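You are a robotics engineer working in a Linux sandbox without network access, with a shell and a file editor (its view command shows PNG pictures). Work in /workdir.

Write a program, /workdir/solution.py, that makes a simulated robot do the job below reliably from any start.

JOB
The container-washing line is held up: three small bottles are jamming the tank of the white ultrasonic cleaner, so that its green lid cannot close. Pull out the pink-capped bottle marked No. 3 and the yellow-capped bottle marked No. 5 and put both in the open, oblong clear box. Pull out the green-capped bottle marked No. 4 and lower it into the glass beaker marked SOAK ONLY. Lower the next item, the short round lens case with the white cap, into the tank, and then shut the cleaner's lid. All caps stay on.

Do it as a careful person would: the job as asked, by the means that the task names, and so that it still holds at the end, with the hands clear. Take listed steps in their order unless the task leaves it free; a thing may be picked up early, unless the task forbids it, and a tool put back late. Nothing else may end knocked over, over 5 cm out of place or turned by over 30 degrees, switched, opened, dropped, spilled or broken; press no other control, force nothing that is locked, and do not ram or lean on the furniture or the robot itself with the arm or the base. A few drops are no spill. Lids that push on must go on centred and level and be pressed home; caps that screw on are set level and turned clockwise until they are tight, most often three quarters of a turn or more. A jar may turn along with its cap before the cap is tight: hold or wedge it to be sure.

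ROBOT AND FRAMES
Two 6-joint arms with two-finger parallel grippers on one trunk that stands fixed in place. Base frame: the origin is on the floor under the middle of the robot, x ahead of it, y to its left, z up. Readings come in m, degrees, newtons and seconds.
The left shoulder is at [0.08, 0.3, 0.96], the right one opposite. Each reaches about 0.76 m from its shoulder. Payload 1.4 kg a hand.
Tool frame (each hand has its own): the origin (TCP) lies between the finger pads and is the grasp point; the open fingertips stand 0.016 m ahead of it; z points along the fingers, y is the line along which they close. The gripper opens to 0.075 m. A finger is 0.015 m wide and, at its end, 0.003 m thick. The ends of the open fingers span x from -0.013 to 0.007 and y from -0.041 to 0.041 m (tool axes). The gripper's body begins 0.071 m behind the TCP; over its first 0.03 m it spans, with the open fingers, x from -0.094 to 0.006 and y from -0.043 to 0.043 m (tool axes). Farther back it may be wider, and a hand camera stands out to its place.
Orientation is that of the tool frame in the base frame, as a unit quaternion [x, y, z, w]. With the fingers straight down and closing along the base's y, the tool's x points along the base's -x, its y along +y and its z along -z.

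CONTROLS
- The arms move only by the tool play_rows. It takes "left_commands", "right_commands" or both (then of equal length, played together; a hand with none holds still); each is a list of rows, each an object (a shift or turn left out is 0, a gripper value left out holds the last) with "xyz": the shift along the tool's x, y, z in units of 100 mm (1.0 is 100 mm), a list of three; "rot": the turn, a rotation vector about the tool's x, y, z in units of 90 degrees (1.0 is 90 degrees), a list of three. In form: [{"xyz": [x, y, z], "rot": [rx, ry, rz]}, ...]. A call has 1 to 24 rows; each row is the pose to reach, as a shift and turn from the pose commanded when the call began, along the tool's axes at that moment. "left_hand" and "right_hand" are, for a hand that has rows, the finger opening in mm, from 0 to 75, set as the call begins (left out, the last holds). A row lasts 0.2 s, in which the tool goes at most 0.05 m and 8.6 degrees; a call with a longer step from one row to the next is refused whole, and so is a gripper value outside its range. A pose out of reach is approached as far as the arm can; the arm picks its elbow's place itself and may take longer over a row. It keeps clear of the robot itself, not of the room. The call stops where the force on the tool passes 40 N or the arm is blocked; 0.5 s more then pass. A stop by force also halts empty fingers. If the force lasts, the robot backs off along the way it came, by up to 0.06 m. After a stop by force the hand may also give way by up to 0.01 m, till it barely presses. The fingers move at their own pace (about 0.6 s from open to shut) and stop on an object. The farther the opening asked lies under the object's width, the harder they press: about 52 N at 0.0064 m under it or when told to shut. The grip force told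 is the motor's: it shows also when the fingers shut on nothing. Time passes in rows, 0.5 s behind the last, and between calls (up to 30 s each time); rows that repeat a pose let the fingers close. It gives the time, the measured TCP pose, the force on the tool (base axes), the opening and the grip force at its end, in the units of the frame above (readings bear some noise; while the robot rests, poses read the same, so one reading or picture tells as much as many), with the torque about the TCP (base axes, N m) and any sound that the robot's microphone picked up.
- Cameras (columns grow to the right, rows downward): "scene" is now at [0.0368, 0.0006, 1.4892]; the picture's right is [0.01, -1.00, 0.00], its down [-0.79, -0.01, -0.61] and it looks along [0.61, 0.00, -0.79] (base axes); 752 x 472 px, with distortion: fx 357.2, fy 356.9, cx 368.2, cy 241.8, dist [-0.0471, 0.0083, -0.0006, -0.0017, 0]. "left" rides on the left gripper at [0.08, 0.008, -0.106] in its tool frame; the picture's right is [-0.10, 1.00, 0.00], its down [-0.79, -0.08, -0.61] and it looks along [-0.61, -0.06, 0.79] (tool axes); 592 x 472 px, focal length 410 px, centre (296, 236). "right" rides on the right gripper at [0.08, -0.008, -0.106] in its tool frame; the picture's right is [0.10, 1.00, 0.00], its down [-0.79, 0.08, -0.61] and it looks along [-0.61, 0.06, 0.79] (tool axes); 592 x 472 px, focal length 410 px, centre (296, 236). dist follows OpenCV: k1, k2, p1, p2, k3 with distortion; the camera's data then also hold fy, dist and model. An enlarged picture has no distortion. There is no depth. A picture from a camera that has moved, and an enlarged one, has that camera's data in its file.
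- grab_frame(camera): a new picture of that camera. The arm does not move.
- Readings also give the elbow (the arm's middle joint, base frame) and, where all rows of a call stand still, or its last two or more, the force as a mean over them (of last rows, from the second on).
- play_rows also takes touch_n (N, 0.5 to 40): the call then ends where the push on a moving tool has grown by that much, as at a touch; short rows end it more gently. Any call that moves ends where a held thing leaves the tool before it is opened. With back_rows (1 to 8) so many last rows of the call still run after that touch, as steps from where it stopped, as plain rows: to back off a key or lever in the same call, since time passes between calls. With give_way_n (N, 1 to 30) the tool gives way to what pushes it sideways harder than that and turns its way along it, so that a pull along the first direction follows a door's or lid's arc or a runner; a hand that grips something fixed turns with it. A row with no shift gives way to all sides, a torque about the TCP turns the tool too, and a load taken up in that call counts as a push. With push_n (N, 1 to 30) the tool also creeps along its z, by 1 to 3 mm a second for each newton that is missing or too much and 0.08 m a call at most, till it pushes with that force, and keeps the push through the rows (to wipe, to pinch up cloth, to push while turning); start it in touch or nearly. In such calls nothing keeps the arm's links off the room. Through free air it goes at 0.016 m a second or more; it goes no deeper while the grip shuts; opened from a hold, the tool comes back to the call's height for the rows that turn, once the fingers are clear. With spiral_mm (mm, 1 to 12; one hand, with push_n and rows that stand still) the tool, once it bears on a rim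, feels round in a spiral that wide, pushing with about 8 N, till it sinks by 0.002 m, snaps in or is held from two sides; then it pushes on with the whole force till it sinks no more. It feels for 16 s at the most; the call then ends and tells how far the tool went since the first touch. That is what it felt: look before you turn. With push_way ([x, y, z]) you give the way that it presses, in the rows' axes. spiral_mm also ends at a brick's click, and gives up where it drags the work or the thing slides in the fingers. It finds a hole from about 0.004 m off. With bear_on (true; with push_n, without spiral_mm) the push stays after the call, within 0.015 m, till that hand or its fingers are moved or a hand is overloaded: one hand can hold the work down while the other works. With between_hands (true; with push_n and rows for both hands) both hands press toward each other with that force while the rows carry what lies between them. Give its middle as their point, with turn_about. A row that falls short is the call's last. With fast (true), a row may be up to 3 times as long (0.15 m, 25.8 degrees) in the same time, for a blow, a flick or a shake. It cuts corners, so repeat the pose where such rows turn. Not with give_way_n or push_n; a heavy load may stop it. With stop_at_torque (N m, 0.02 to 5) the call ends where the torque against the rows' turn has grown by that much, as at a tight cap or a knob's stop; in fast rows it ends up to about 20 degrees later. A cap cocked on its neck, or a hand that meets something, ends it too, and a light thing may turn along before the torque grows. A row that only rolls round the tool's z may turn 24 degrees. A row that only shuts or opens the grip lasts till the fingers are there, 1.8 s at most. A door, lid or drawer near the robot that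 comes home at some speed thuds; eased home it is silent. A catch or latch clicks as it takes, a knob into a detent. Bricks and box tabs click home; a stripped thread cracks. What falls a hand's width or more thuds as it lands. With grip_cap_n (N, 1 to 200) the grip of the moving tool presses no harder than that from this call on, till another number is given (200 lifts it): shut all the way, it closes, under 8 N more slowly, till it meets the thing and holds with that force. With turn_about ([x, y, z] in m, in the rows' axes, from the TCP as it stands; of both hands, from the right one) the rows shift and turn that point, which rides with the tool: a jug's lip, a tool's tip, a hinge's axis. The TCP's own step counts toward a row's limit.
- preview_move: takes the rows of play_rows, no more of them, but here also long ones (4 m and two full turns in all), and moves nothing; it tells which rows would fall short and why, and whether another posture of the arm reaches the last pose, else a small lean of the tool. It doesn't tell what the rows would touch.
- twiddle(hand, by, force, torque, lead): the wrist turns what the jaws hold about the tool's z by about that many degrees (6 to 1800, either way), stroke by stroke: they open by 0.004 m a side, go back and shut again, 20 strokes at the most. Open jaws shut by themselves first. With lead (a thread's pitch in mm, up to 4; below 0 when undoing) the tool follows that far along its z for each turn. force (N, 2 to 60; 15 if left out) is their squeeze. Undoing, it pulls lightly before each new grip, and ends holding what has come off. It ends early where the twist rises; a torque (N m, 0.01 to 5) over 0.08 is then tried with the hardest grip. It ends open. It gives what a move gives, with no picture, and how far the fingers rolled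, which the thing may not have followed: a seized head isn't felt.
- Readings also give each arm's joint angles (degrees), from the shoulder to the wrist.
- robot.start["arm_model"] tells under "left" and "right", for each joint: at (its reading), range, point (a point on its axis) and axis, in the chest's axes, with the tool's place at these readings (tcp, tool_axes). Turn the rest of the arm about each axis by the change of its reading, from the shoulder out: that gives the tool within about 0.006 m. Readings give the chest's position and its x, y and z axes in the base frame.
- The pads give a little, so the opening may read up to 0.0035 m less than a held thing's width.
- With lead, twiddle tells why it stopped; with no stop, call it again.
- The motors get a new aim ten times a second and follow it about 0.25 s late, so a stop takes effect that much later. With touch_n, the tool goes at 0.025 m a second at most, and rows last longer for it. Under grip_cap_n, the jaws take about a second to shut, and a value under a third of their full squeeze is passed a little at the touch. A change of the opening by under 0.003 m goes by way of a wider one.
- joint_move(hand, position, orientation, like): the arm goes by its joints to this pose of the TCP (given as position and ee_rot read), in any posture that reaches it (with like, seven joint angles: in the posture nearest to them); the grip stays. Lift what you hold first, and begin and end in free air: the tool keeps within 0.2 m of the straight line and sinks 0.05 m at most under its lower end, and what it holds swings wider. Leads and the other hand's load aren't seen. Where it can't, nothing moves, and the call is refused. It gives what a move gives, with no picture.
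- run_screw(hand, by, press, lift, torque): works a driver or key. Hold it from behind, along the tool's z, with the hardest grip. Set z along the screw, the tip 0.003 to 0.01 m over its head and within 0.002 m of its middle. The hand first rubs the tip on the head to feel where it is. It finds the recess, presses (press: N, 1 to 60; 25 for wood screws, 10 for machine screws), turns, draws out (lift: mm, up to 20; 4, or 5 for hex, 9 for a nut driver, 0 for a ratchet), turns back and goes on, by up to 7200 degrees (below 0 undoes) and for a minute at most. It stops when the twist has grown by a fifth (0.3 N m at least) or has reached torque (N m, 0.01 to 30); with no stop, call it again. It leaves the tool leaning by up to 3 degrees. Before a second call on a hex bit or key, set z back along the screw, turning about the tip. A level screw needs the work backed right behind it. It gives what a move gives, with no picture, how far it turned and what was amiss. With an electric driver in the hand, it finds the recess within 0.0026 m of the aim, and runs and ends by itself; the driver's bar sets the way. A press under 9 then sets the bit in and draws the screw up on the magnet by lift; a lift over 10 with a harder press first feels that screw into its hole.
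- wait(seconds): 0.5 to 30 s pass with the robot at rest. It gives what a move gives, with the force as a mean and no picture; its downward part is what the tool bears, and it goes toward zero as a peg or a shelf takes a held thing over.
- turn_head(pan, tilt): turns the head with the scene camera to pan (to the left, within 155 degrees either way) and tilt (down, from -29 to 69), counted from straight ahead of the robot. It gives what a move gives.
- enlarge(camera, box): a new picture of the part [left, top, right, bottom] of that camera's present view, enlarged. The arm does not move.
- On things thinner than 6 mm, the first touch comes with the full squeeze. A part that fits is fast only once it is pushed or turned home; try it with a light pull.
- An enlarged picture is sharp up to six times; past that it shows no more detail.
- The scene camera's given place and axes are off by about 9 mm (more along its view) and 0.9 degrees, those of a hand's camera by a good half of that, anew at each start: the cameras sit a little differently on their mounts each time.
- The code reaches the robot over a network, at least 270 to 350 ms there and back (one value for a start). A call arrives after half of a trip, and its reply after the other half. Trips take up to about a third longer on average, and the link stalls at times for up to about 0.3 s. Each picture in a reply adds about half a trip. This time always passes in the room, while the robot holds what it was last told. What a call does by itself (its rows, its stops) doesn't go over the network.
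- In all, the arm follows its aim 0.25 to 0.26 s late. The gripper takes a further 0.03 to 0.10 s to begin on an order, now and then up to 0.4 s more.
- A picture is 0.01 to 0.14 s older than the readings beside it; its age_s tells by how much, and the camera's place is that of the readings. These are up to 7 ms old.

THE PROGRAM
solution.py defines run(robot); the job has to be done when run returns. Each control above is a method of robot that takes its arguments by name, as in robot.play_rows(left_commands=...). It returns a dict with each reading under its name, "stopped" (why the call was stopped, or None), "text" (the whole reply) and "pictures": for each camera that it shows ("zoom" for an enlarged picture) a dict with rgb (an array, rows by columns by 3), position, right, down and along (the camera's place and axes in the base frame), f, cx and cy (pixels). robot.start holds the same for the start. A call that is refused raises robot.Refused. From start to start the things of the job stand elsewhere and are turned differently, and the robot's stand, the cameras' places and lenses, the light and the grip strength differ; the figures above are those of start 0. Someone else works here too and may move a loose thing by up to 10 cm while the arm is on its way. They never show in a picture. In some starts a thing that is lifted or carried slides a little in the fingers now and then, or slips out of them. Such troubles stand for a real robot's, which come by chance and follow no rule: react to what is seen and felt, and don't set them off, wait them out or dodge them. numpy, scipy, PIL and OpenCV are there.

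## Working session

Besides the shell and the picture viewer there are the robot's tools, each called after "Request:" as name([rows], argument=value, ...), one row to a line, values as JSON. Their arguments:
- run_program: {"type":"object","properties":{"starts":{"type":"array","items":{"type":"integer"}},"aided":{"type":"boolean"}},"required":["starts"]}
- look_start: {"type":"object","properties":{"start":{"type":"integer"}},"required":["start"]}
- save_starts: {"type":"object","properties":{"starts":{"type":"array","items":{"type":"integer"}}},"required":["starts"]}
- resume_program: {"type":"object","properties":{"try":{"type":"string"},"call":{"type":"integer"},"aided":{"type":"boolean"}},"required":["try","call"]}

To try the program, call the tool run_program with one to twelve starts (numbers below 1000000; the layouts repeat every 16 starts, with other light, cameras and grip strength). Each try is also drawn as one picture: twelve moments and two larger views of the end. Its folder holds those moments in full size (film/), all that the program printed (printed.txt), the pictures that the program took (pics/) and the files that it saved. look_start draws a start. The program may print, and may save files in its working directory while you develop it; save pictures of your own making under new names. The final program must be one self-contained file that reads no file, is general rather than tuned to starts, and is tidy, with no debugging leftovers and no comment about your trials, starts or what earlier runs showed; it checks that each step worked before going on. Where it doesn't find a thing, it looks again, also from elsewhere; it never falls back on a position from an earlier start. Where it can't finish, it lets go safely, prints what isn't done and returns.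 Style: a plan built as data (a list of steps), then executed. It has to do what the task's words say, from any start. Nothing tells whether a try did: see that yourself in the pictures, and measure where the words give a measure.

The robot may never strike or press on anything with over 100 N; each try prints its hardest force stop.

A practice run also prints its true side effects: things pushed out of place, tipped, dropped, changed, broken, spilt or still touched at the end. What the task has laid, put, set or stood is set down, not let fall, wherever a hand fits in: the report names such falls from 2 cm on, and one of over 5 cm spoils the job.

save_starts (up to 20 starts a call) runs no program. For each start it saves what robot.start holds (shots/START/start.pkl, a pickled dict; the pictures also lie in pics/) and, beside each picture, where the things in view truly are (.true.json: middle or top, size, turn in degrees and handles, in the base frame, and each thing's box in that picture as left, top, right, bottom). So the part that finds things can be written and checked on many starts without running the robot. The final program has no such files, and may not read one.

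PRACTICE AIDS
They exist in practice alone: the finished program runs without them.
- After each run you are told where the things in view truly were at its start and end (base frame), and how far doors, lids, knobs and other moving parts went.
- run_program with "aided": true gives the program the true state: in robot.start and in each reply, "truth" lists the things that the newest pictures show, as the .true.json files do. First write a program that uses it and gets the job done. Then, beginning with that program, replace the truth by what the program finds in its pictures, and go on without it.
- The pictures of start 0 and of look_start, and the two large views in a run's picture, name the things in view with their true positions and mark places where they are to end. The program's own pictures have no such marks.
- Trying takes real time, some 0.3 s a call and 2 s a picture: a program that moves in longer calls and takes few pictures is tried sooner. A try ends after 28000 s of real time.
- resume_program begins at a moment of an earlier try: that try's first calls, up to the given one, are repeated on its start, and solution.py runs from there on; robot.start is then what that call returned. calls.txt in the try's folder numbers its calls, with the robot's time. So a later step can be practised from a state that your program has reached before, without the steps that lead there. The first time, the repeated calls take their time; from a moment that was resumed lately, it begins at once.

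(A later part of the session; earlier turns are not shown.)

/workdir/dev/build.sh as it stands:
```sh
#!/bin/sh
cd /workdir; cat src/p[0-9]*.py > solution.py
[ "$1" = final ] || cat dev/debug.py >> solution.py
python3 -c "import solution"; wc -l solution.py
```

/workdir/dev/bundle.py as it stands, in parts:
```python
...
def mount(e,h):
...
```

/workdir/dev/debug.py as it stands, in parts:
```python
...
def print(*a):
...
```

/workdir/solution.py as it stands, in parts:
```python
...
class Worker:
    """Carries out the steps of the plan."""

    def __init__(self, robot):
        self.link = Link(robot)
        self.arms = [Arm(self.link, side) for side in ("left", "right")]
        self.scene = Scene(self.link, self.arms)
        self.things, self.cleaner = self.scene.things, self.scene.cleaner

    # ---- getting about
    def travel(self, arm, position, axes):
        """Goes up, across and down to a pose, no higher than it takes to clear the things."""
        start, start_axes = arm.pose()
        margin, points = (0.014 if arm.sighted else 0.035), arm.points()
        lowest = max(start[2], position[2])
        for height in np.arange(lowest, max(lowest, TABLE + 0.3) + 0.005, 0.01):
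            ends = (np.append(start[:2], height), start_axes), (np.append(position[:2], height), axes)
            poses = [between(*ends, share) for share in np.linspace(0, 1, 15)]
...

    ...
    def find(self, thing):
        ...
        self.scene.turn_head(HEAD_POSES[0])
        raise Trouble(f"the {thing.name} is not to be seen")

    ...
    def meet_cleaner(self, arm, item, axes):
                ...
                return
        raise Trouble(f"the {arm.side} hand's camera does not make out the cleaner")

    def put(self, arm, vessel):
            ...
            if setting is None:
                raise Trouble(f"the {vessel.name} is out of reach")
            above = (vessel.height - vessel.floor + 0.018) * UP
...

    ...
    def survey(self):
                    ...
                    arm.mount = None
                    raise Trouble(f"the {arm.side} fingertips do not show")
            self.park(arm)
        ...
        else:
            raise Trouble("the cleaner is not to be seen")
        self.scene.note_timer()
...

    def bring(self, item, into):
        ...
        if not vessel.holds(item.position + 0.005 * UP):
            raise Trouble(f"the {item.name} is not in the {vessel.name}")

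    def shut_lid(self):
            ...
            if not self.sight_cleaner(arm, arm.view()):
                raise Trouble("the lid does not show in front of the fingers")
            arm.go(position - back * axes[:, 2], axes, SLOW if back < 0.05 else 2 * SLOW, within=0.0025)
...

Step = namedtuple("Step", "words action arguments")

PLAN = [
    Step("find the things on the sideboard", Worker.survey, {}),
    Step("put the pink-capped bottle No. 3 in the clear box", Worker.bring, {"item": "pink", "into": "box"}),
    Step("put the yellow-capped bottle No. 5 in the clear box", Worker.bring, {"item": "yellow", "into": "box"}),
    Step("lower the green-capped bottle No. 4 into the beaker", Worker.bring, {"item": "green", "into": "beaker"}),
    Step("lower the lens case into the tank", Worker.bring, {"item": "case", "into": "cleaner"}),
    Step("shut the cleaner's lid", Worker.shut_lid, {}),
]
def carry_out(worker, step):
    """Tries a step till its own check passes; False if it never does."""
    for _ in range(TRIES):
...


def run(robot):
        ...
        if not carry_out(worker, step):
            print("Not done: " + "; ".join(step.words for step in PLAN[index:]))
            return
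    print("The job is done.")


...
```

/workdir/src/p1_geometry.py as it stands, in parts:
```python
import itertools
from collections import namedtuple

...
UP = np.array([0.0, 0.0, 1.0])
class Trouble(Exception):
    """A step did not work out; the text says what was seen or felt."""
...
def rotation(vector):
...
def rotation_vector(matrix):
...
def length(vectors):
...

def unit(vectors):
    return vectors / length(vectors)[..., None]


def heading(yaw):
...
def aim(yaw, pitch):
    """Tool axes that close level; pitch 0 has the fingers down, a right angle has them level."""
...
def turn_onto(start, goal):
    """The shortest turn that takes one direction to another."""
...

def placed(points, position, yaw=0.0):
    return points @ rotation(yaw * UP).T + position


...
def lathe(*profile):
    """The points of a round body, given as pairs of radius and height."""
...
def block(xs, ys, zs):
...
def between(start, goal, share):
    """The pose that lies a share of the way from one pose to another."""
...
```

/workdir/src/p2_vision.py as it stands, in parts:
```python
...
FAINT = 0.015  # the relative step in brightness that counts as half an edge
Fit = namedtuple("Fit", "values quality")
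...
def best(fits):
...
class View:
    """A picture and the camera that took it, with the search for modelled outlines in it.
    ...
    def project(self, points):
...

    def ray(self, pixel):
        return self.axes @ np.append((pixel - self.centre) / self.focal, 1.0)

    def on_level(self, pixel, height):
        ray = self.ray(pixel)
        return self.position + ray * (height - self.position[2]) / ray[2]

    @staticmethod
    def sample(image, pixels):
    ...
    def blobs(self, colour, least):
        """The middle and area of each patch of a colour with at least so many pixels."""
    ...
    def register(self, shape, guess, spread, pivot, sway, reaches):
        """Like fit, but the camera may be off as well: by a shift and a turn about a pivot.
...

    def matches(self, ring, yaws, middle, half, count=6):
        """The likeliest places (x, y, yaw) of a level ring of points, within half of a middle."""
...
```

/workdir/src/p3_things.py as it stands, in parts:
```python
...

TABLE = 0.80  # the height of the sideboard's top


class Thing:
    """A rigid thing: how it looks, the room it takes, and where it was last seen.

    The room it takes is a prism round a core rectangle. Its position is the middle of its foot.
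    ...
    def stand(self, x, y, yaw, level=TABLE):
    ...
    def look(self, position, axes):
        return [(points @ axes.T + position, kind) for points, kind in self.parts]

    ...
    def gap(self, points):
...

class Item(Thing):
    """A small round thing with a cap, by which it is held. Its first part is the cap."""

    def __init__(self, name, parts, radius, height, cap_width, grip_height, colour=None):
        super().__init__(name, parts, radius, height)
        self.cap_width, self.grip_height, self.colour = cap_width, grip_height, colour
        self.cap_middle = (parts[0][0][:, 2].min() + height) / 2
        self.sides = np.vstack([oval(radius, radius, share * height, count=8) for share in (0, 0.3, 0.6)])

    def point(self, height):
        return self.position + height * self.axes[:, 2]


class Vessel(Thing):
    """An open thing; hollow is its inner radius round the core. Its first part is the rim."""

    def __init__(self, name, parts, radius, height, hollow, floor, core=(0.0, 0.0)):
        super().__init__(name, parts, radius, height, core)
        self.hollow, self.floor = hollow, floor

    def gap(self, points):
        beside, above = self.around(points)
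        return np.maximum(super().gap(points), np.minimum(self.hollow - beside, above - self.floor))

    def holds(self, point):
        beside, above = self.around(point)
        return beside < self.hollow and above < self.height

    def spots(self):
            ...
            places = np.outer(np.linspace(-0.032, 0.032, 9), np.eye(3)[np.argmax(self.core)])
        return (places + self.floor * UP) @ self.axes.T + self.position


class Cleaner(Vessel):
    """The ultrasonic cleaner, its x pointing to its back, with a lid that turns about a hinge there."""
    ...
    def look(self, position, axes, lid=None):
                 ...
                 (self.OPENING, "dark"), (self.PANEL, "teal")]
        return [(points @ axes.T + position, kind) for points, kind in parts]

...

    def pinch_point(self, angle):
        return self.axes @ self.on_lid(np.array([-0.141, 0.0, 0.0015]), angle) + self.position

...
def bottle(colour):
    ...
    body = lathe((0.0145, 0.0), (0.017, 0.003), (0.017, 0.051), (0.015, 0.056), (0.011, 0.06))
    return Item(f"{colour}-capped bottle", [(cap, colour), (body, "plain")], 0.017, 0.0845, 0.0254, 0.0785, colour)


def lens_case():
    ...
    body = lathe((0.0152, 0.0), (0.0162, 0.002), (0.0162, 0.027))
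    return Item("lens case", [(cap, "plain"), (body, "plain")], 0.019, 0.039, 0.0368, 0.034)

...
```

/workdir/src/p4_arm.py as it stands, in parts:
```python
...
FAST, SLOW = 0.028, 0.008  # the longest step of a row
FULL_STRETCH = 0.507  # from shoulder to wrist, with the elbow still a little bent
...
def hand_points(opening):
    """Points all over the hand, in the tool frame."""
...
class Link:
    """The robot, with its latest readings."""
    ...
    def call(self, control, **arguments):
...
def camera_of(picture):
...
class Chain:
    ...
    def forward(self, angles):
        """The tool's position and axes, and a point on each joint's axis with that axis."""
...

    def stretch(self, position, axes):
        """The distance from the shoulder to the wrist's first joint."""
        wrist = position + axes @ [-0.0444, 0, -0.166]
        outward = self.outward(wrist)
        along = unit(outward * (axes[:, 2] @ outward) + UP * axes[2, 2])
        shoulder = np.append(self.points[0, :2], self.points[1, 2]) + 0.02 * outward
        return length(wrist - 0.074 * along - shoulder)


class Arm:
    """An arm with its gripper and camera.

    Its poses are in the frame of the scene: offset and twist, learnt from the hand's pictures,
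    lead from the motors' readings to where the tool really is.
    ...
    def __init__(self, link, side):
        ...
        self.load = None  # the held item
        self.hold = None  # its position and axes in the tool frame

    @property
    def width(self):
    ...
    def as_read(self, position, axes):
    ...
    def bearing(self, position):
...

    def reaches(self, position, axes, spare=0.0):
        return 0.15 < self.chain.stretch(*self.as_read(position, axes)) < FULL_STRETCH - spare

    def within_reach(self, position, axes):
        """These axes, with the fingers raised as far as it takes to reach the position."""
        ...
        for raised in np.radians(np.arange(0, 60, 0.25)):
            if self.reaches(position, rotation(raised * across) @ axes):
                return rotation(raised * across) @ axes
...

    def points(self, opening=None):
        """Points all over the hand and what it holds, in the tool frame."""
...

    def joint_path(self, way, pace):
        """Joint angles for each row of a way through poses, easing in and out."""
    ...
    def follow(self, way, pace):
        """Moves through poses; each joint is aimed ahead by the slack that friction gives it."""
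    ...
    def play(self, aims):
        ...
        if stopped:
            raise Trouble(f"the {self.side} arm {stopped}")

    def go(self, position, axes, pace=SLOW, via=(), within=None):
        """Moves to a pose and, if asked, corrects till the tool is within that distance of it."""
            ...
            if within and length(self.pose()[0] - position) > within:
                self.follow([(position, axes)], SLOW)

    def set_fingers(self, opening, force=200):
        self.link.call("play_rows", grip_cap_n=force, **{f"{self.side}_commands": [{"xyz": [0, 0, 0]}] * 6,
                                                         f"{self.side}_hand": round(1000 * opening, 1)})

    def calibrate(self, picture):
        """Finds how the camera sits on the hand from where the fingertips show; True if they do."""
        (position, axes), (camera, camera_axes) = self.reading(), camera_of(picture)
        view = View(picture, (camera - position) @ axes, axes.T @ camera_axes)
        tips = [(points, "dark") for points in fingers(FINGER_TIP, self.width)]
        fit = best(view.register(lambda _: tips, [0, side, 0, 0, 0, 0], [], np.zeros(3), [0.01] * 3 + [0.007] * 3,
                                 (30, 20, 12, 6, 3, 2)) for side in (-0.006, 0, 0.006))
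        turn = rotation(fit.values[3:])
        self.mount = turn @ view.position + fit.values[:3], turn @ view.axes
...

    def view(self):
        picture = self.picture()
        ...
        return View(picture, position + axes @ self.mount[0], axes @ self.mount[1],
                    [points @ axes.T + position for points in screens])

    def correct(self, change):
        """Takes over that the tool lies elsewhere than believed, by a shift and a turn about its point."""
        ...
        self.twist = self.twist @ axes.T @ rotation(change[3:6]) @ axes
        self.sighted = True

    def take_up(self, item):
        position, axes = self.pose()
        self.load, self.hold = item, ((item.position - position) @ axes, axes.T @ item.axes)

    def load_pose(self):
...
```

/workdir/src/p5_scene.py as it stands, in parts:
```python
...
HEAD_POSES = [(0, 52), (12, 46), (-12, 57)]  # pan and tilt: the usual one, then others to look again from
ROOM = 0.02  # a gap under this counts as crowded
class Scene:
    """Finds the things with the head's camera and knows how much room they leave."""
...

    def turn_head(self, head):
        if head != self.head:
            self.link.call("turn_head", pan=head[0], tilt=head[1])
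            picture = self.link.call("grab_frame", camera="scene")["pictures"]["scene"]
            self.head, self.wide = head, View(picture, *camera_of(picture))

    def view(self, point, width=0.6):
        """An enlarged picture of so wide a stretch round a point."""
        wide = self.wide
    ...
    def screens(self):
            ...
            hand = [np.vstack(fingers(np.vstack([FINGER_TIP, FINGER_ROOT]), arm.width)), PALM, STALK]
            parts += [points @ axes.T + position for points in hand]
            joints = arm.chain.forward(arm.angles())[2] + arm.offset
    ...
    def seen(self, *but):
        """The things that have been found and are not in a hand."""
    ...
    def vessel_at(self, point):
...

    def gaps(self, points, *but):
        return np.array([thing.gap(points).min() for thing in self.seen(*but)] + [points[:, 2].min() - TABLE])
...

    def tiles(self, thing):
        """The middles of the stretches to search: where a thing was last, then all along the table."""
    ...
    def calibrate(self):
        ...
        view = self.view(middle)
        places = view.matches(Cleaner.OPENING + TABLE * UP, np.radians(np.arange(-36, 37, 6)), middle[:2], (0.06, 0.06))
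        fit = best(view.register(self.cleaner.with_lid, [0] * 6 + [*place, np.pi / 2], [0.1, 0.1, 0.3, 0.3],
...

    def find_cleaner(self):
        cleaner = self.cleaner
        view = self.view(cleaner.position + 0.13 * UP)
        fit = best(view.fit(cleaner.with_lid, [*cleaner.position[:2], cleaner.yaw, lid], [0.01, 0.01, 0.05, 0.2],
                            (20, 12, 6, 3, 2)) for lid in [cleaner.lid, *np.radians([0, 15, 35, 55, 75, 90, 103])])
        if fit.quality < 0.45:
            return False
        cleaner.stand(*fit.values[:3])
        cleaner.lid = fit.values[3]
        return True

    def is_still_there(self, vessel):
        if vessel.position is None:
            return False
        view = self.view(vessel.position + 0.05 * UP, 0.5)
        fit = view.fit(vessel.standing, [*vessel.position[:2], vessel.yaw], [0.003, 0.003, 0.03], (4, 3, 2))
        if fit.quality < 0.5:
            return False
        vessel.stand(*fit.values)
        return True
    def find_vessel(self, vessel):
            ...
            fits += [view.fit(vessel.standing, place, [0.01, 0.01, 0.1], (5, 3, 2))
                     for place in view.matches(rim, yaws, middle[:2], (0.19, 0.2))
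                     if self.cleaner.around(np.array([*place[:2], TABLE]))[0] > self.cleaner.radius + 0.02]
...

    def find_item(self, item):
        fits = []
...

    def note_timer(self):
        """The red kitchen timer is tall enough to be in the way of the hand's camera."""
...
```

```bash
cd /workdir; mkdir -p old; cp -r src old/src_v1; python3 - <<'E'
def edit(p,*pairs):
    s=open(p).read()
    for a,b in pairs:
        if isinstance(a,tuple):
            i=s.index(a[0]); j=s.index(a[1],i) if a[1] else len(s); s=s[:i]+b+s[j:]
        else:
            assert s.count(a)==1,(p,a,s.count(a)); s=s.replace(a,b)
    open(p,'w').write(s)
open('dev/ed.py','w').write('''def edit(p,*pairs):
    s=open(p).read()
    for a,b in pairs:
        if isinstance(a,tuple):
            i=s.index(a[0]); j=s.index(a[1],i) if a[1] else len(s); s=s[:i]+b+s[j:]
        else:
            assert s.count(a)==1,(p,a,s.count(a)); s=s.replace(a,b)
    open(p,'w').write(s)
''')
edit('src/p1_geometry.py',
('import itertools\n','''"""Clears three bottles out of an ultrasonic cleaner, loads a lens case and shuts the lid.

The head's camera finds the things by fitting their outlines to its pictures. The arms are soft and
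their readings are off, so each hand's camera tells where that hand really is before it takes hold.
The plan at the end of the file lists the steps; each is tried till its own check passes.
"""
import itertools
'''),
('def unit(vectors):','''def dot(first, second):
    return np.sum(first * second, axis=-1)


def unit(vectors):'''),
('def placed(points','''def turns_about(axis):
    """Turns all the way round an axis."""
    return rotation(np.outer(np.radians(np.arange(0, 360, 8)), axis))


def carried(points, position, axes):
    """Where points of a frame lie when it has a pose, or each of many poses."""
    return points @ np.swapaxes(axes, -1, -2) + position[..., None, :]


def placed(points'''))

edit('src/p2_vision.py',
('''    def ray(self, pixel):
        return self.axes @ np.append((pixel - self.centre) / self.focal, 1.0)
''','''    def ray(self, pixel):
        return self.axes @ np.append((pixel - self.centre) / self.focal, 1.0)

    def shadow(self, points, height):
        """The outline that a convex body hides on a level."""
        cast = self.position + (points - self.position) * (height - self.position[2]) / (points - self.position)[:, 2:]
        return cast[cv2.convexHull(cast[:, :2].astype(np.float32), returnPoints=False).ravel()]
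'''),
(('    def matches(',None),'''    def matches(self, rings, middle, half, count=6):
        """The likeliest places of some rings of points on one level, within half of a middle: x, y and which ring."""
        cell, radius = 0.001, max(length(ring[:, :2]).max() for ring in rings)
        xs, ys = (np.arange(m - h - radius, m + h + radius, cell) for m, h in zip(middle, half))
        grid = np.dstack([*np.meshgrid(xs, ys), np.full((len(ys), len(xs)), rings[0][0, 2])])
        flat = np.log(self.sample(self.grey, self.project(grid)))
        dx, dy = cv2.Sobel(flat, -1, 1, 0) / 4, cv2.Sobel(flat, -1, 0, 1) / 4
        power = dx * dx + dy * dy + FAINT ** 2
        fields = [cv2.GaussianBlur(field / power, (0, 0), 1.0) for field in (dx * dx - dy * dy, 2 * dx * dy)]
        margin, scores = int(radius / cell) + 1, []
        for ring in rings:
            corners = ring[:, :2] / cell + margin
            stencil = np.zeros((2, 2 * margin + 1, 2 * margin + 1), np.float32)
            for start, end in zip(corners, np.roll(corners, -1, axis=0)):
                double = 2 * np.arctan2(*(end - start)[::-1])
                for layer, value in zip(stencil, (-np.cos(double), -np.sin(double))):
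                    cv2.line(layer, np.round(start).astype(int), np.round(end).astype(int), float(value))
            scores.append(sum(cv2.filter2D(field, -1, layer) for field, layer in zip(fields, stencil)))
        scores = np.array(scores)[:, margin:-margin, margin:-margin]
        top, places = scores.max(axis=0), []
        for _ in range(count):
            row, column = np.unravel_index(top.argmax(), top.shape)
            places.append((xs[column + margin], ys[row + margin], scores[:, row, column].argmax()))
            cv2.circle(top, (int(column), int(row)), 5, -1e9, -1)
        return places

    def places(self, ring, yaws, middle, half):
        """The likeliest places (x, y, yaw) of a level ring of points."""
        return [(x, y, yaws[which]) for x, y, which in self.matches([placed(ring, 0, yaw) for yaw in yaws], middle, half)]
'''))

edit('src/p3_things.py',
('''TABLE = 0.80  # the height of the sideboard's top
''','''TABLE = 0.80  # the height of the sideboard's top

# A place to hold an item: its height on the axis, the width there, how far ahead of the TCP it is
# held, and how much worse it is than the firmest one.
Grip = namedtuple("Grip", "height width ahead cost")
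'''),
(('class Item(Thing)','class Vessel'),'''class Item(Thing):
    """A small round thing to be carried. Its first part is its cap; tilts are those that it may fall to."""

    def __init__(self, name, parts, radius, height, grips, tilts, colour=None):
        super().__init__(name, parts, radius, height)
        self.grips, self.tilts, self.colour = grips, np.radians(tilts), colour
        self.cap_middle = (parts[0][0][:, 2].min() + height) / 2
        self.points = np.vstack([points for points, _ in parts])

    @property
    def upright(self):
        return self.axes[2, 2] > 0.97

    @property
    def middle(self):
        return self.point(self.height / 2)

    def point(self, height):
        return self.position + height * self.axes[:, 2]

    def resting(self, values, level):
        """Its position and axes on a level, from the x and y of its cap, its heading and its tilt."""
        axes = rotation(values[2] * UP) @ rotation([0, values[3], 0])
        return np.append(values[:2] - self.cap_middle * axes[:2, 2], level - (self.points @ axes[2]).min()), axes


'''),
('''        return (places + self.floor * UP) @ self.axes.T + self.position

''','''        return carried(places + self.floor * UP, self.position, self.axes)

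    def postures(self, item):
        """Where an item's axis may point when it is set down, and at what cost; a squat one stands on either end."""
        return [(UP, 0.0), (-UP, 0.0)] if item.height < 3 * item.radius else [(UP, 0.0)]


class Table(Vessel):
    """The free places on the sideboard, where an item can be put down to be taken anew."""

    def __init__(self, places):
        super().__init__("sideboard", [], 0.0, 0.02, hollow=0.0, floor=0.0)
        self.places, self.position = places, places.mean(axis=0)

    def spots(self):
        return self.places

    def postures(self, item):
        return [*super().postures(item), (heading(np.pi / 2), 1.0), (heading(-np.pi / 2), 1.0)]

'''),
('''    def pinch_point(self, angle):''','''    def near_walls(self, viewpoint):
        """The walls that hide some of the tank from a viewpoint."""
        x, y, _ = (viewpoint - self.position) @ self.axes
        walls = [block(np.sign(x) * np.array([0.048, 0.07]), [-0.1, 0.1], [0, self.height])] * int(abs(x) > 0.07)
        walls += [block([-0.07, 0.07], np.sign(y) * np.array([0.082, 0.1]), [0, self.height])] * int(abs(y) > 0.1)
        return [(carried(wall, self.position, self.axes), None) for wall in walls]

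    def pinch_point(self, angle):'''),
('''    return Item(f"{colour}-capped bottle", [(cap, colour), (body, "plain")], 0.017, 0.0845, 0.0254, 0.0785, colour)''',
'''    grips = [Grip(0.076, 0.0254, 0.0, 0.0), Grip(0.0775, 0.0254, 0.006, 0.1), Grip(0.0815, 0.0254, 0.006, 0.25),
             Grip(0.035, 0.034, 0.004, 0.6)]
    return Item(f"{colour}-capped bottle", [(cap, colour), (body, "plain")], 0.017, 0.0845, grips, [30, 60, 90], colour)'''),
('''    return Item("lens case", [(cap, "plain"), (body, "plain")], 0.019, 0.039, 0.0368, 0.034)''',
'''    grips = [Grip(0.034, 0.0368, 0.0, 0.0), Grip(0.033, 0.0368, 0.005, 0.15), Grip(0.008, 0.0324, 0.003, 0.4)]
    return Item("lens case", [(cap, "plain"), (body, "plain")], 0.019, 0.039, grips, [85, 180])'''),
("return [(points @ axes.T + position, kind) for points, kind in self.parts]","return [(carried(points, position, axes), kind) for points, kind in self.parts]"),
("return [(points @ axes.T + position, kind) for points, kind in parts]","return [(carried(points, position, axes), kind) for points, kind in parts]"))

edit('src/p4_arm.py',
(('    def stretch(self','class Arm:'),'''    def posture(self, position, axes):
        """For poses: how far the wrist is from the shoulder, and how far it bends, turns aside and rolls."""
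        wrist = position + axes @ [-0.0444, 0, -0.166]
        outward = self.outward(wrist)
        lateral = np.cross(UP, outward)
        aside = dot(axes[..., 2], lateral)
        along = unit(axes[..., 2] - aside[..., None] * lateral)
        normal = np.cross(lateral, along)
        span = wrist - 0.074 * along - np.append(self.points[0, :2], self.points[1, 2]) - 0.02 * outward
        forearm = np.arcsin(unit(span)[..., 2]) - np.arccos(np.minimum(length(span) / 0.516, 1))
        bend = forearm - np.arctan2(along[..., 2], dot(along, outward)) - np.radians(13)
        roll = np.arctan2(dot(axes[..., 1], normal), dot(axes[..., 0], normal))
        return length(span), bend, np.arcsin(np.clip(aside, -1, 1)), roll


'''),
('''        self.hold = None  # its position and axes in the tool frame
''','''        self.hold = None  # its position and axes in the tool frame
        self.grip = None  # where it is held
'''),
(('    def reaches(self','    def within_reach'),'''    def stretch(self, position, axes):
        return self.chain.posture(*self.as_read(position, axes))[0]

    def strain(self, position, axes):
        """How awkward poses are for the wrist; endless where the arm cannot take them."""
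        stretch, bend, aside, roll = self.chain.posture(*self.as_read(position, axes))
        possible = ((0.15 < stretch) & (stretch < FULL_STRETCH - 0.003)
                    & (np.abs(bend) < 1.4) & (np.abs(aside) < 1.2) & (np.abs(roll) < 1.92))
        return np.where(possible, 0.08 * (aside ** 2 + roll ** 2), np.inf)

'''),
("if self.reaches(position, rotation(raised * across) @ axes):","if self.stretch(position, rotation(raised * across) @ axes) < FULL_STRETCH:"),
(('    def points(self','    def joint_path'),'''    def points(self):
        """Points all over the hand and what it holds, in the tool frame."""
        hand = hand_points(self.width)
        return hand if self.load is None else np.vstack([hand, carried(self.load.points, *self.hold)])

'''),
('''            raise Trouble(f"the {self.side} arm {stopped}")
''','''            raise Trouble(f"the {self.side} arm was stopped: {stopped}")
        if self.load and not self.is_holding():
            raise Trouble(f"the {self.load.name} has slipped out")
'''),
('''                self.follow([(position, axes)], SLOW)
''','''                self.follow([(position, axes)], SLOW)
        if within and length(self.pose()[0] - position) > within + 0.01:
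            raise Trouble(f"the {self.side} hand stays {1000 * length(self.pose()[0] - position):.0f} mm from its goal")

    def settle_aim(self):
        """After a stop it is not known where the motors aim, so they are told in absolute terms."""
        position, axes = self.chain.forward(self.aimed)[:2]
        self.link.call("joint_move", hand=self.side, position=position.tolist(),
                       orientation=Rotation.from_matrix(axes).as_quat().tolist(),
                       like=self.link.readings[f"{self.side}_joint angles"])

    def is_holding(self):
        return self.width > 0.015
'''),
("[points @ axes.T + position for points in screens])","[carried(points, position, axes) for points in screens])"),
('''        self.sighted = True

    def take_up(self, item):
        position, axes = self.pose()
        self.load, self.hold = item, ((item.position - position) @ axes, axes.T @ item.axes)
''','''
    def take_up(self, item, grip):
        position, axes = self.pose()
        self.load, self.grip, self.hold = item, grip, ((item.position - position) @ axes, axes.T @ item.axes)
'''))

edit('src/p5_scene.py',
(('    def turn_head(self','    def view(self'),'''    def turn_head(self, head):
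        if head != self.head:
            self.link.call("turn_head", pan=head[0], tilt=head[1])
            self.head = head
        picture = self.link.call("grab_frame", camera="scene")["pictures"]["scene"]
        self.wide = View(picture, *camera_of(picture))

'''),
("parts += [points @ axes.T + position for points in hand]","parts += [carried(points, position, axes) for points in hand]"),
(('    def gaps(self','    def tiles'),'''    def ground(self, point):
        """The height of what lies under a point."""
        under = np.append(point[:2], TABLE + 0.01)
        vessel = self.vessel_at(under)
        return TABLE + (vessel.floor if vessel else self.cleaner.height if self.cleaner.gap(under) < 0 else 0.0)

    def gaps(self, points, *but):
        """How near a set of points, or each of many, comes to each thing and to the table."""
        return np.array([thing.gap(points).min(axis=-1) for thing in self.seen(*but)] + [points[..., 2].min(axis=-1) - TABLE])

    def crowding(self, points, *but):
        """Zero where points keep their distance from the things, and one for each that they touch."""
        along_wall = ((points[..., 0] - self.cleaner.position[0] > 0.04) & (points[..., 2] > TABLE + 0.2)).any(axis=-1)
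        return np.sum(np.maximum(1 - self.gaps(points, *but) / ROOM, 0) ** 2, axis=0) + 0.1 * along_wall

'''),
("places = view.matches(Cleaner.OPENING + TABLE * UP, np.radians(np.arange(-36, 37, 6)), middle[:2], (0.06, 0.06))","places = view.places(Cleaner.OPENING + TABLE * UP, np.radians(np.arange(-36, 37, 6)), middle[:2], (0.06, 0.06))"),
(('    def find_cleaner(self','    def is_still_there'),'''    def find_cleaner(self):
        cleaner = self.cleaner
        view = self.view(cleaner.position + 0.13 * UP)

        def fitted(places):
            return best(view.fit(cleaner.with_lid, [*place, lid], [0.01, 0.01, 0.05, 0.2], (20, 12, 6, 3, 2))
                        for place in places for lid in np.radians([0, 15, 35, 55, 75, 88, 103]))

        fit = fitted([(*cleaner.position[:2], cleaner.yaw)])
        if fit.quality < 0.6:
            yaws = cleaner.yaw + np.radians(np.arange(-36, 37, 6))
            fit = best([fit, fitted(view.places(Cleaner.OPENING + TABLE * UP, yaws, cleaner.position[:2], (0.12, 0.12)))])
        if fit.quality < 0.45:
            return False
        cleaner.stand(*fit.values[:3])
        cleaner.lid = fit.values[3]
        return True

'''),
("for place in view.matches(rim, yaws, middle[:2], (0.19, 0.2))","for place in view.places(rim, yaws, middle[:2], (0.19, 0.2))"),
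(('    def find_item(self','    def note_timer'),'''    def find_item(self, item, looks=None):
        """Looks for an item, standing or fallen, in the head's tiles or in the given pairs of view and middle."""
        fits = []
        for view, middle in looks or ((self.view(middle + 0.04 * UP), middle) for middle in self.tiles(item)):
            if item.upright:
                standing = best(self.item_fits(item, view, middle, [0.0], cap_alone=True))
                if standing.quality > 0.6 and (item.position is None or length(standing.values[0] - item.position) < 0.025):
                    fits = [standing]
                    break
            fits += self.item_fits(item, view, middle, [0.0, *item.tilts])
            if best(fits).quality > 0.65:
                break
        if best(fits).quality < 0.45:
            return False
        item.position, item.axes = best(fits).values
        return True

    def item_fits(self, item, view, middle, tilts, cap_alone=False):
        """Fits of an item that rests at one of these tilts on the table, in the tank or on the cleaner."""
        for level, tilt in itertools.product(TABLE + np.array([0, self.cleaner.floor, self.cleaner.height]), tilts):
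            in_tank = level == TABLE + self.cleaner.floor
            walls = self.cleaner.near_walls(view.position) if in_tank else []
            count = 1 if cap_alone and (item.colour or in_tank) else len(item.parts)
            free = 1.0 if np.sin(tilt) > 0.1 else 1e-4
            for guess in self.cap_places(item, view, middle, level, tilt):
                if self.can_rest(item, *item.resting(guess, level), slack=0.015):
                    fit = view.fit(lambda values: walls + item.look(*item.resting(values, level))[:count],
                                   guess, [0.01, 0.01, 0.3 * free, 0.15 * free], (8, 5, 3, 2))
                    position, axes = item.resting(fit.values, level)
                    if self.can_rest(item, position, axes, slack=0.006):
                        ground = self.ground(position + item.height / 2 * axes[:, 2])
                        yield Fit(item.resting(fit.values, max(level, ground)), fit.quality)

    @staticmethod
    def cap_places(item, view, middle, level, tilt):
        """Guesses for the values of an item that rests on a level at a tilt."""
        yaws = np.radians(np.arange(0, 360, 24)) if np.sin(tilt) > 0.1 else [0.0]
        position, axes = item.resting([0, 0, 0, tilt], level)
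        height = (position + item.cap_middle * axes[:, 2])[2]
        if item.colour:
            places = [(view.on_level(pixel, height), area) for pixel, area in view.blobs(item.colour, 100)]
            return [(*place[:2], yaw, tilt) for place, area in places for yaw in yaws
                    if area * (length(place - view.position) / view.focal) ** 2 < 0.0012]
        rings = [view.shadow(item.look(*item.resting([*middle[:2], yaw, tilt], level))[0][0], height) - middle * [1, 1, 0]
                 for yaw in yaws]
        return [(x, y, yaws[which], tilt) for x, y, which in view.matches(rings, middle[:2], (0.19, 0.2))]

    def can_rest(self, item, position, axes, slack):
        """Whether an item in this pose has something under it, leans on something if it must, and is in nothing."""
        points = carried(item.points, position, axes)
        lowest = points[points[:, 2].argmin()]
        core = position + np.outer(np.linspace(0.2, 0.8, 4) * item.height, axes[:, 2])
        nearest = self.gaps(points[points[:, 2] > lowest[2] + 0.02], item)[:-1].min()
        return (abs(self.ground(core[core[:, 2].argmin()]) - lowest[2]) < 0.01
                and self.gaps(core, item)[:-1].min() > 0.012 - slack
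                and (nearest < 2 * slack or not 0.2 < axes[2, 2] < 0.97))

    def free_table(self):
        """The places before and beside the cleaner where the head's camera sees nothing but the table."""
        places = []
        patch = block(*[np.linspace(-0.05, 0.05, 26)] * 2, [0]).reshape(26, 26, 3)
        for middle in self.tiles(Thing("", [], 0, 0)):
            view = self.view(middle)
            for place in middle + block([-0.085, -0.05], [-0.1, -0.05, 0, 0.05, 0.1], [0]):
                pixels = view.project(place + patch)
                shades = np.log(view.sample(view.grey, pixels))
                if length(np.dstack(np.gradient(shades))).max() < 0.035 and not view.sample(view.hidden, pixels).any():
                    places.append(place)
        return Table(np.array(places)) if places else None

'''))
E
cat > src/p6_job.py <<'E'

# ---------------------------------------------------------------- choosing how to hold and where to set down

SLANTS = np.radians(np.arange(34, 147, 4))  # between the fingers and an item's axis
LEANS = np.radians([0, -6, 6, -12, 12])  # of an item as it is set down
OPEN_BY, LET_GO_BY = 0.02, 0.006  # how much wider than the item the fingers go, to take it and to let it go

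Setting = namedtuple("Setting", "cost vessel position axes")
Grasp = namedtuple("Grasp", "cost arm grip position axes")


def cheapest(options):
    return min((option for option in options if option), key=lambda option: option.cost, default=None)


def settings(scene, arm, item, grip, hold, vessel, leans):
    """For each posture and lean, the best way to set down in a vessel an item that is held like this."""
    hand = hand_points(grip.width + LET_GO_BY)
    body, middle = carried(item.points, *hold), hold[0] + item.height / 2 * hold[1][:, 2]
    sides = carried(lathe((item.radius, 0.3 * item.height), (item.radius, 0.6 * item.height))[::4], *hold)
    for (axis, cost), lean in itertools.product(vessel.postures(item), leans):
        turns = turns_about(axis) @ turn_onto(hold[1][:, 2], axis) @ rotation([0, lean, 0])
        bottoms = np.column_stack([(turns @ middle)[:, :2], (body @ turns[:, 2].T).min(axis=0)])
        spots = np.repeat(vessel.spots(), len(turns), axis=0)
        axes = np.tile(turns, (len(vessel.spots()), 1, 1))
        positions = spots - np.tile(bottoms, (len(vessel.spots()), 1))
        costs = (cost + 20 * lean ** 2 + arm.strain(positions + 0.03 * UP, axes)
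                 - 1.5 * dot(spots - vessel.position, arm.chain.outward(spots)))
        possible = np.isfinite(costs)
        if possible.any():
            positions, axes = positions[possible], axes[possible]
            costs = costs[possible] + sum(scene.crowding(carried(points, positions, axes), item) for points in (hand, sides))
            yield Setting(costs.min(), vessel, positions[costs.argmin()], axes[costs.argmin()])


def destination(scene, arm, item, grip, hold, vessel, table, leans=(0.0,)):
    """The best setting in the vessel, or else one on the table from which to take the item anew."""
    options = list(settings(scene, arm, item, grip, hold, vessel, leans))
    if table:
        options += [setting._replace(cost=setting.cost + 1.2 + length(setting.position - vessel.position))
                    for setting in settings(scene, arm, item, grip, hold, table, leans)]
    return cheapest(options)


def grasps(scene, arm, item):
    """For each grip and slant, the best way for a hand to take an item."""
    for grip, slant, flip in itertools.product(item.grips, SLANTS, (1, -1)):
        axes = turns_about(item.axes[:, 2]) @ item.axes @ aim(0, flip * slant)
        positions = item.point(grip.height) - grip.ahead * axes[:, :, 2]
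        costs = grip.cost + arm.strain(positions, axes) + (0.5 * (slant - 0.85) ** 2 if item.upright else 0.0)
        possible = np.isfinite(costs) & (axes[:, 2, 2] < -0.3)
        if possible.any():
            positions, axes, hand = positions[possible], axes[possible], hand_points(grip.width + OPEN_BY)
            costs = costs[possible] + scene.crowding(carried(np.vstack([hand, hand - 0.04 * UP]), positions, axes), item)
            costs += 3 * axes[:, 2, 1] ** 2
            yield Grasp(costs.min(), arm, grip, positions[costs.argmin()], axes[costs.argmin()])


def best_grasp(scene, item, vessel, table):
    """The grasp that is best together with the setting that it allows."""
    chosen = None
    for grasp in sorted((grasp for arm in scene.arms for grasp in grasps(scene, arm, item)), key=lambda grasp: grasp.cost):
        if chosen and grasp.cost > chosen.cost:
            break
        hold = (item.position - grasp.position) @ grasp.axes, grasp.axes.T @ item.axes
        setting = destination(scene, grasp.arm, item, grasp.grip, hold, vessel, table)
        if setting:
            chosen = cheapest([chosen, grasp._replace(cost=grasp.cost + setting.cost)])
    return chosen


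# ---------------------------------------------------------------- the work

CLEARANCE = 0.02  # between a carried item and the rim that it passes


class Worker:
    """Carries out the steps of the plan."""

    def __init__(self, robot):
        self.link = Link(robot)
        self.arms = [Arm(self.link, side) for side in ("left", "right")]
        self.scene = Scene(self.link, self.arms)
        self.things, self.cleaner = self.scene.things, self.scene.cleaner

    # ---- getting about

    def travel(self, arm, position, axes):
        """Goes up, across and down to a pose, no higher than it takes to clear the things."""
        start, start_axes = arm.pose()
        margin, points = (0.014 if arm.sighted else 0.035), arm.points()
        lowest = max(start[2], position[2])
        for height in np.arange(lowest, max(lowest, TABLE + 0.3) + 0.005, 0.01):
            way = [(np.append(start[:2], height), start_axes), (np.append(position[:2], height), axes)]
            if length(rotation_vector(start_axes.T @ axes)) > 2.0:
                halfway = (way[0][0] + way[1][0]) / 2
                way.insert(1, (halfway, aim(arm.bearing(halfway), 0.6)))
            poses = [between(*leg, share) for leg in itertools.pairwise(way) for share in np.linspace(0, 1, 15)]
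            swept = np.vstack([carried(points, pose[0], arm.within_reach(*pose)) for pose in poses])
            if self.scene.gaps(swept).min() > margin:
                break
        arm.go(position, axes, FAST, via=way)

    def park(self, *arms):
        """Takes hands back beside the table, out of the head camera's way."""
        for arm in arms:
            side = 1 if arm.side == "left" else -1
            position, axes = np.array([0.27, 0.42 * side, TABLE + 0.2]), aim(0.44 * side, 0.44)
            if arm.load:
                position = np.append(self.cleaner.position[:2] + [-0.12, 0.38 * side], TABLE + 0.24)
                axes = aim(0, 0.9)
            if length(arm.pose()[0] - position) > 0.04:
                self.travel(arm, position, axes)

    # ---- looking

    def find(self, thing):
        """Finds a thing, if need be with the hands out of the way, the head turned, or a hand's camera."""
        if self.scene.find(thing):
            return
        self.park(*self.arms)
        for head in HEAD_POSES:
            self.scene.turn_head(head)
            if self.scene.find(thing):
                return
        self.scene.turn_head(HEAD_POSES[0])
        if not (isinstance(thing, Item) and self.scene.find_item(thing, self.peeks(thing))):
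            self.park(*self.arms)
            raise Trouble(f"the {thing.name} is not to be seen")

    def peeks(self, item):
        """Views of a free hand's camera, down into the tank and at the place where an item was last."""
        places = [self.cleaner.position + self.cleaner.floor * UP] + ([] if item.position is None else [item.position])
        for place, arm in itertools.product(places, self.arms):
            side = 1 if arm.side == "left" else -1
            axes = aim(arm.bearing(place), 0.5) @ rotation([0, 0, side * np.pi / 2])
            position = place - axes @ (arm.mount[0] + 0.32 * arm.mount[1][:, 2])
            if arm.load is None and np.isfinite(arm.strain(position, axes)):
                self.park(*(other for other in self.arms if other is not arm))
                self.meet_cleaner(arm)
                self.travel(arm, position, axes)
                self.sight_cleaner(arm)
                yield arm.view(), place

    def look_round(self):
        """Takes down anew where the things are, as far as they show from where the head is."""
        self.scene.turn_head(self.scene.head)
        self.scene.note_timer()
        for thing in self.scene.seen(self.things["timer"]):
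            self.scene.find(thing)

    @staticmethod
    def guesses(view, reach, landmark=None):
        """Shifts of a camera to start fits from: to where a coloured cap shows, or else steps all round."""
        patches = view.blobs(landmark.colour, 300) if landmark and landmark.colour else []
        if not patches:
            return block(*[[-reach, 0, reach]] * 3)
        cap = landmark.point(landmark.cap_middle)
        pixel = min(patches, key=lambda patch: length(patch[0] - view.project(cap)))[0]
        return [np.zeros(3)] + [cap - view.position - unit(view.ray(pixel)) * (length(cap - view.position) + farther)
                                for farther in (-reach, 0.0, reach)]

    def sight_cleaner(self, arm, landmark=None):
        """Corrects the arm's idea of its whole pose by where the cleaner shows; True if it does."""
        cleaner, view = self.cleaner, arm.view()
        parts = [(points, None) for points, _ in arm.load.look(*arm.load_pose())] if arm.load else []
        parts += [thing.look(thing.position, thing.axes)[0] for thing in self.scene.seen()
                  if isinstance(thing, Item) and thing.colour and thing.upright and cleaner.holds(thing.middle)]
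        parts += cleaner.look(cleaner.position, cleaner.axes)

        def fitted(shifts, sway):
            return best(view.register(lambda _: parts, [*shift, 0, 0, 0], [], arm.pose()[0], sway, (30, 20, 12, 6, 3, 2))
                        for shift in shifts)

        fit = fitted([np.zeros(3)], [0.006] * 3 + [0.02] * 3) if arm.sighted else Fit(None, 0.0)
        if fit.quality < 0.65:
            sway = [0.01] * 3 + [0.03] * 3 if arm.sighted else [0.02] * 3 + [0.06] * 3
            fit = best([fit, fitted(self.guesses(view, 0.015, landmark), sway)])
        if fit.quality < 0.5:
            return False
        arm.correct(fit.values)
        arm.sighted = True
        return True

    def meet_cleaner(self, arm):
        """Brings a hand that has lost its bearings before the cleaner, where its camera tells where it is."""
        axes = aim(arm.bearing(self.cleaner.position), 0.9)
        for back in (0.12, 0.16):
            if not arm.sighted:
                self.travel(arm, self.cleaner.position + 0.17 * UP - back * axes[:, 2], axes)
                self.sight_cleaner(arm)
        if not arm.sighted:
            raise Trouble(f"the {arm.side} hand's camera does not make out the cleaner")

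    def sight(self, arm, parts, reach, least, landmark=None):
        """Corrects the arm's idea of its position by where a thing shows; True if it does, about where it should."""
        view = arm.view()
        fit = best(view.register(lambda _: parts, [*shift, 0, 0, 0], [], arm.pose()[0], [reach] * 3 + [0.002] * 3, (10, 6, 3, 2))
                   for shift in self.guesses(view, reach, landmark))
        if fit.quality < least or length(fit.values[:3]) > 2 * reach + 0.004:
            return False
        arm.correct(fit.values)
        return True

    def sight_item(self, arm, item, reach):
        parts = item.look(item.position, item.axes)
        if not self.sight(arm, parts[:1] if item.colour else parts, reach, 0.4, item):
            raise Trouble(f"the {item.name} is not where it was seen")

    @staticmethod
    def check_hold(arm):
        """Measures how the item sits in the fingers, in case it has slid or swung."""
        item, view, (position, axes), (foot, item_axes) = arm.load, arm.view(), arm.pose(), arm.hold
        pinched, down = foot + arm.grip.height * item_axes[:, 2], -item_axes[:, 2]
        ways = np.column_stack([down, [0, 1, 0], np.cross(down, [0, 1, 0])])

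        def hold(values):
            turn = rotation(values[3:])
            return pinched + ways @ values[:3] + turn @ (foot - pinched), turn @ item_axes

        def fitted(slide, swing, spread):
            return view.fit(lambda values: [(carried(points, position, axes), kind) for points, kind in item.look(*hold(values))],
                            [slide, 0, 0, 0, swing, 0], spread, (16, 10, 6, 3, 2))

        fit = best(fitted(slide, 0, [0.005, 0.002, 0.0005, 0.01, 0.003, 0.01]) for slide in (0, 0.006, 0.012))
        swung = best(fitted(0, swing, [0.008, 0.002, 0.006, 0.03, 0.2, 0.03]) for swing in (-0.6, -0.3, 0, 0.3, 0.6))
        if abs(swung.values[4]) > 0.2 and swung.quality > max(fit.quality + 0.2, 0.55):
            fit = swung
        if fit.quality > 0.3:
            arm.hold = hold(fit.values)

    # ---- handling

    def pick(self, item, grasp):
        """Takes an item and lifts it clear."""
        _, arm, grip, position, axes = grasp
        self.park(*(other for other in self.arms if other is not arm))
        source = self.scene.vessel_at(item.middle)
        if source is self.cleaner and item.upright and item.colour:
            self.travel(arm, position - 0.1 * axes[:, 2], axes)
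            if not self.sight_cleaner(arm, item):
                raise Trouble(f"the {arm.side} hand's camera does not make out the cleaner")
            arm.set_fingers(grip.width + OPEN_BY)
        else:
            self.meet_cleaner(arm)
            arm.set_fingers(grip.width + OPEN_BY)
            self.travel(arm, position - 0.08 * axes[:, 2], axes)
            self.sight_item(arm, item, 0.007 if item.upright else 0.012)
        arm.go(position - 0.04 * axes[:, 2], axes, 2 * SLOW, within=0.004)
        self.sight_item(arm, item, 0.005)
        arm.go(position, axes, within=0.002)
        arm.set_fingers(0.0)
        if abs(arm.width - grip.width) > 0.003:
            raise Trouble(f"the fingers closed to {1000 * arm.width:.0f} mm, which is not the {item.name}")
        arm.take_up(item, grip)
        rise = (source.height - source.floor if source else 0.02) + CLEARANCE
        arm.go(arm.pose()[0] + rise * UP, arm.pose()[1], 1.5 * SLOW)
        arm.sighted = item.upright

    def put(self, arm, vessel, table=None):
        """Sets the held item down in a vessel, or on the table if that is the better way there."""
        def choose():
            setting = destination(self.scene, arm, arm.load, arm.grip, arm.hold, vessel, table, LEANS)
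            if setting is None:
                raise Trouble(f"the {vessel.name} is out of reach")
            return setting

        self.meet_cleaner(arm)
        _, vessel, position, axes = choose()
        table, depth = None, vessel.height - vessel.floor
        self.travel(arm, position + (depth + CLEARANCE) * UP, axes)
        self.check_unmoved(vessel)
        self.check_hold(arm)
        if vessel is self.cleaner:
            self.sight_cleaner(arm)
        _, _, position, axes = choose()
        if length((arm.pose()[0] - position)[:2]) > 0.02:
            self.travel(arm, position + (depth + CLEARANCE) * UP, axes)
        arm.go(position + (depth + 0.012) * UP, axes, within=0.003)
        if vessel is self.things["beaker"]:
            arm.go(position + (depth - 0.032) * UP, axes, within=0.003)
            self.sight(arm, vessel.look(vessel.position, vessel.axes), 0.004, 0.28)
        arm.go(position + 0.012 * UP, axes, within=0.003)
        arm.go(position - 0.001 * UP, axes, SLOW / 2)
        self.let_go(arm)

    def check_unmoved(self, vessel):
        if not isinstance(vessel, Table):
            position, yaw = vessel.position, vessel.yaw
            if (not self.scene.find(vessel) or length(vessel.position - position) > 0.008
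                    or any(vessel.core) and abs(np.sin(vessel.yaw - yaw)) > 0.15):
                raise Trouble(f"the {vessel.name} is not where it was seen")

    def let_go(self, arm):
        item = arm.load
        item.position, item.axes = arm.load_pose()
        arm.load = None
        arm.set_fingers(arm.grip.width + LET_GO_BY, force=12)
        arm.go(arm.pose()[0] + 0.04 * UP, arm.pose()[1], 1.5 * SLOW)
        self.park(arm)

    def swing_lid(self, goal):
        """Pinches the lid's tab from its sides and leads it round the hinge to an angle."""
        cleaner = self.cleaner

        def pose(angle):
            axes = aim(cleaner.yaw, np.radians(68) + 0.23 * angle)
            return cleaner.pinch_point(angle) - axes @ [0.001, 0.0, 0.01], axes

        position, axes = pose(cleaner.lid)
        arm = min(self.arms, key=lambda arm: arm.stretch(position, axes) + (arm.load is not None))
        self.park(*(other for other in self.arms if other is not arm))
        self.meet_cleaner(arm)
        arm.set_fingers(0.066)
        self.travel(arm, position - 0.14 * axes[:, 2], axes)
        for back in (0.06, 0.025, 0.0):
            if not self.sight_cleaner(arm):
                raise Trouble("the lid does not show in front of the fingers")
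            arm.go(position - back * axes[:, 2], axes, SLOW if back < 0.05 else 2 * SLOW, within=0.0025)
        arm.set_fingers(0.0, force=15)
        if abs(arm.width - cleaner.TAB_WIDTH) > 0.005:
            raise Trouble(f"the fingers closed to {1000 * arm.width:.0f} mm, which is not the lid's tab")
        *arc, end = (pose(angle) for angle in np.linspace(cleaner.lid, goal, 20)[1:])
        arm.go(*end, via=arc, within=0.004)
        cleaner.lid = max(goal, 0.0)
        arm.set_fingers(0.066)
        arm.go(arm.pose()[0] - 0.035 * heading(cleaner.yaw) + 0.01 * UP, arm.pose()[1])
        self.park(arm)
        self.find(cleaner)

    def recover(self):
        """Gets the hands clear after a trouble; an item that has left the fingers is taken to lie below them."""
        for arm in self.arms:
            position, axes = arm.pose()
            if position[0] < 0.3:
                continue
            if arm.load:
                arm.set_fingers(0.0)
            if arm.load and not arm.is_holding():
                arm.load.position, arm.load.axes = arm.load.resting([*position[:2], 0, np.pi / 2], self.scene.ground(position))
                arm.load = None
            if arm.load:
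                arm.go(np.append(position[:2], max(position[2], TABLE + 0.2)), axes, 1.5 * SLOW)
            else:
                arm.set_fingers(min(arm.width + 0.008, 0.075), force=12)
                arm.go(position - 0.04 * axes[:, 2] + 0.03 * UP, axes, 1.5 * SLOW)
            arm.sighted = False
            self.park(arm)
            arm.settle_aim()

    def empty_hands(self):
        """Puts down on the table whatever is still in a hand."""
        for arm in self.arms:
            if arm.load:
                table = self.scene.free_table()
                self.put(arm, table or self.cleaner)

    # ---- the steps

    def survey(self):
        for arm in self.arms:
            if arm.mount is None:
                found = arm.calibrate(self.link.robot.start["pictures"][arm.side])
                arm.go(arm.pose()[0] + 0.1 * UP, arm.pose()[1], FAST)
                if not found and not arm.calibrate(arm.picture()):
                    arm.mount = None
                    raise Trouble(f"the {arm.side} fingertips do not show")
            self.park(arm)
        for head in HEAD_POSES:
            self.scene.turn_head(head)
            if self.scene.calibrate():
                break
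        else:
            raise Trouble("the cleaner is not to be seen")
        for name in ("box", "beaker", "pink", "yellow", "green", "case"):
            self.find(self.things[name])

    def is_in(self, item, vessel):
        self.find(vessel)
        if any(arm.load is item for arm in self.arms):
            return False
        self.find(item)
        return vessel.holds(item.middle)

    def bring(self, item, into):
        """Puts an item into a vessel; one that has fallen may have to be put down and taken anew on the way."""
        item, vessel = self.things[item], self.things[into]
        self.look_round()
        if self.cleaner.lid < np.radians(75):
            self.swing_lid(np.radians(90))
        for _ in range(4):
            if self.is_in(item, vessel):
                return
            table = None if item.upright else self.scene.free_table()
            arm = next((arm for arm in self.arms if arm.load is item), None)
            if arm is None:
                grasp = best_grasp(self.scene, item, vessel, table)
                if grasp is None:
                    table = self.scene.free_table()
                    grasp = best_grasp(self.scene, item, vessel, table)
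                if grasp is None:
                    raise Trouble(f"no hand can take the {item.name}")
                self.pick(item, grasp)
                arm = grasp.arm
            self.put(arm, vessel, table)
        raise Trouble(f"the {item.name} is not in the {vessel.name}")

    def review(self, places):
        """Checks that the items are still where they belong, and puts back any that is not."""
        for item, into in places.items():
            if not self.is_in(self.things[item], self.things[into]):
                self.bring(item, into)

    def shut_lid(self):
        self.find(self.cleaner)
        if self.cleaner.lid > np.radians(3):
            self.swing_lid(np.radians(-1))
        if self.cleaner.lid > np.radians(3):
            raise Trouble(f"the lid stands open by {np.degrees(self.cleaner.lid):.0f} degrees")


# ---------------------------------------------------------------- the plan

TRIES = 6
Step = namedtuple("Step", "words action arguments")

PLAN = [
    Step("find the things on the sideboard", Worker.survey, {}),
    Step("put the pink-capped bottle No. 3 in the clear box", Worker.bring, {"item": "pink", "into": "box"}),
    Step("put the yellow-capped bottle No. 5 in the clear box", Worker.bring, {"item": "yellow", "into": "box"}),
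    Step("lower the green-capped bottle No. 4 into the beaker", Worker.bring, {"item": "green", "into": "beaker"}),
    Step("lower the lens case into the tank", Worker.bring, {"item": "case", "into": "cleaner"}),
    Step("check that everything is in its place", Worker.review,
         {"places": {"pink": "box", "yellow": "box", "green": "beaker", "case": "cleaner"}}),
    Step("shut the cleaner's lid", Worker.shut_lid, {}),
]


def attempt(words, action, *worker, **arguments):
    """Does something once; True if it went without trouble."""
    try:
        action(*worker, **arguments)
    except Trouble as trouble:
        print(f"Trouble ({words}): {trouble}")
        return False
    return True


def carry_out(worker, step):
    """Tries a step till its own check passes; False if it never does."""
    for _ in range(TRIES):
        if attempt(step.words, step.action, worker, **step.arguments):
            return True
        attempt("get the hands clear", worker.recover)
    return False


def run(robot):
    worker = Worker(robot)
    for index, step in enumerate(PLAN):
        if not carry_out(worker, step):
            carry_out(worker, Step("put down what is held", Worker.empty_hands, {}))
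            print("Not done: " + "; ".join(step.words for step in PLAN[index:]))
            return
    print("The job is done.")
E
dev/build.sh final
```

```text
1443 solution.py
```

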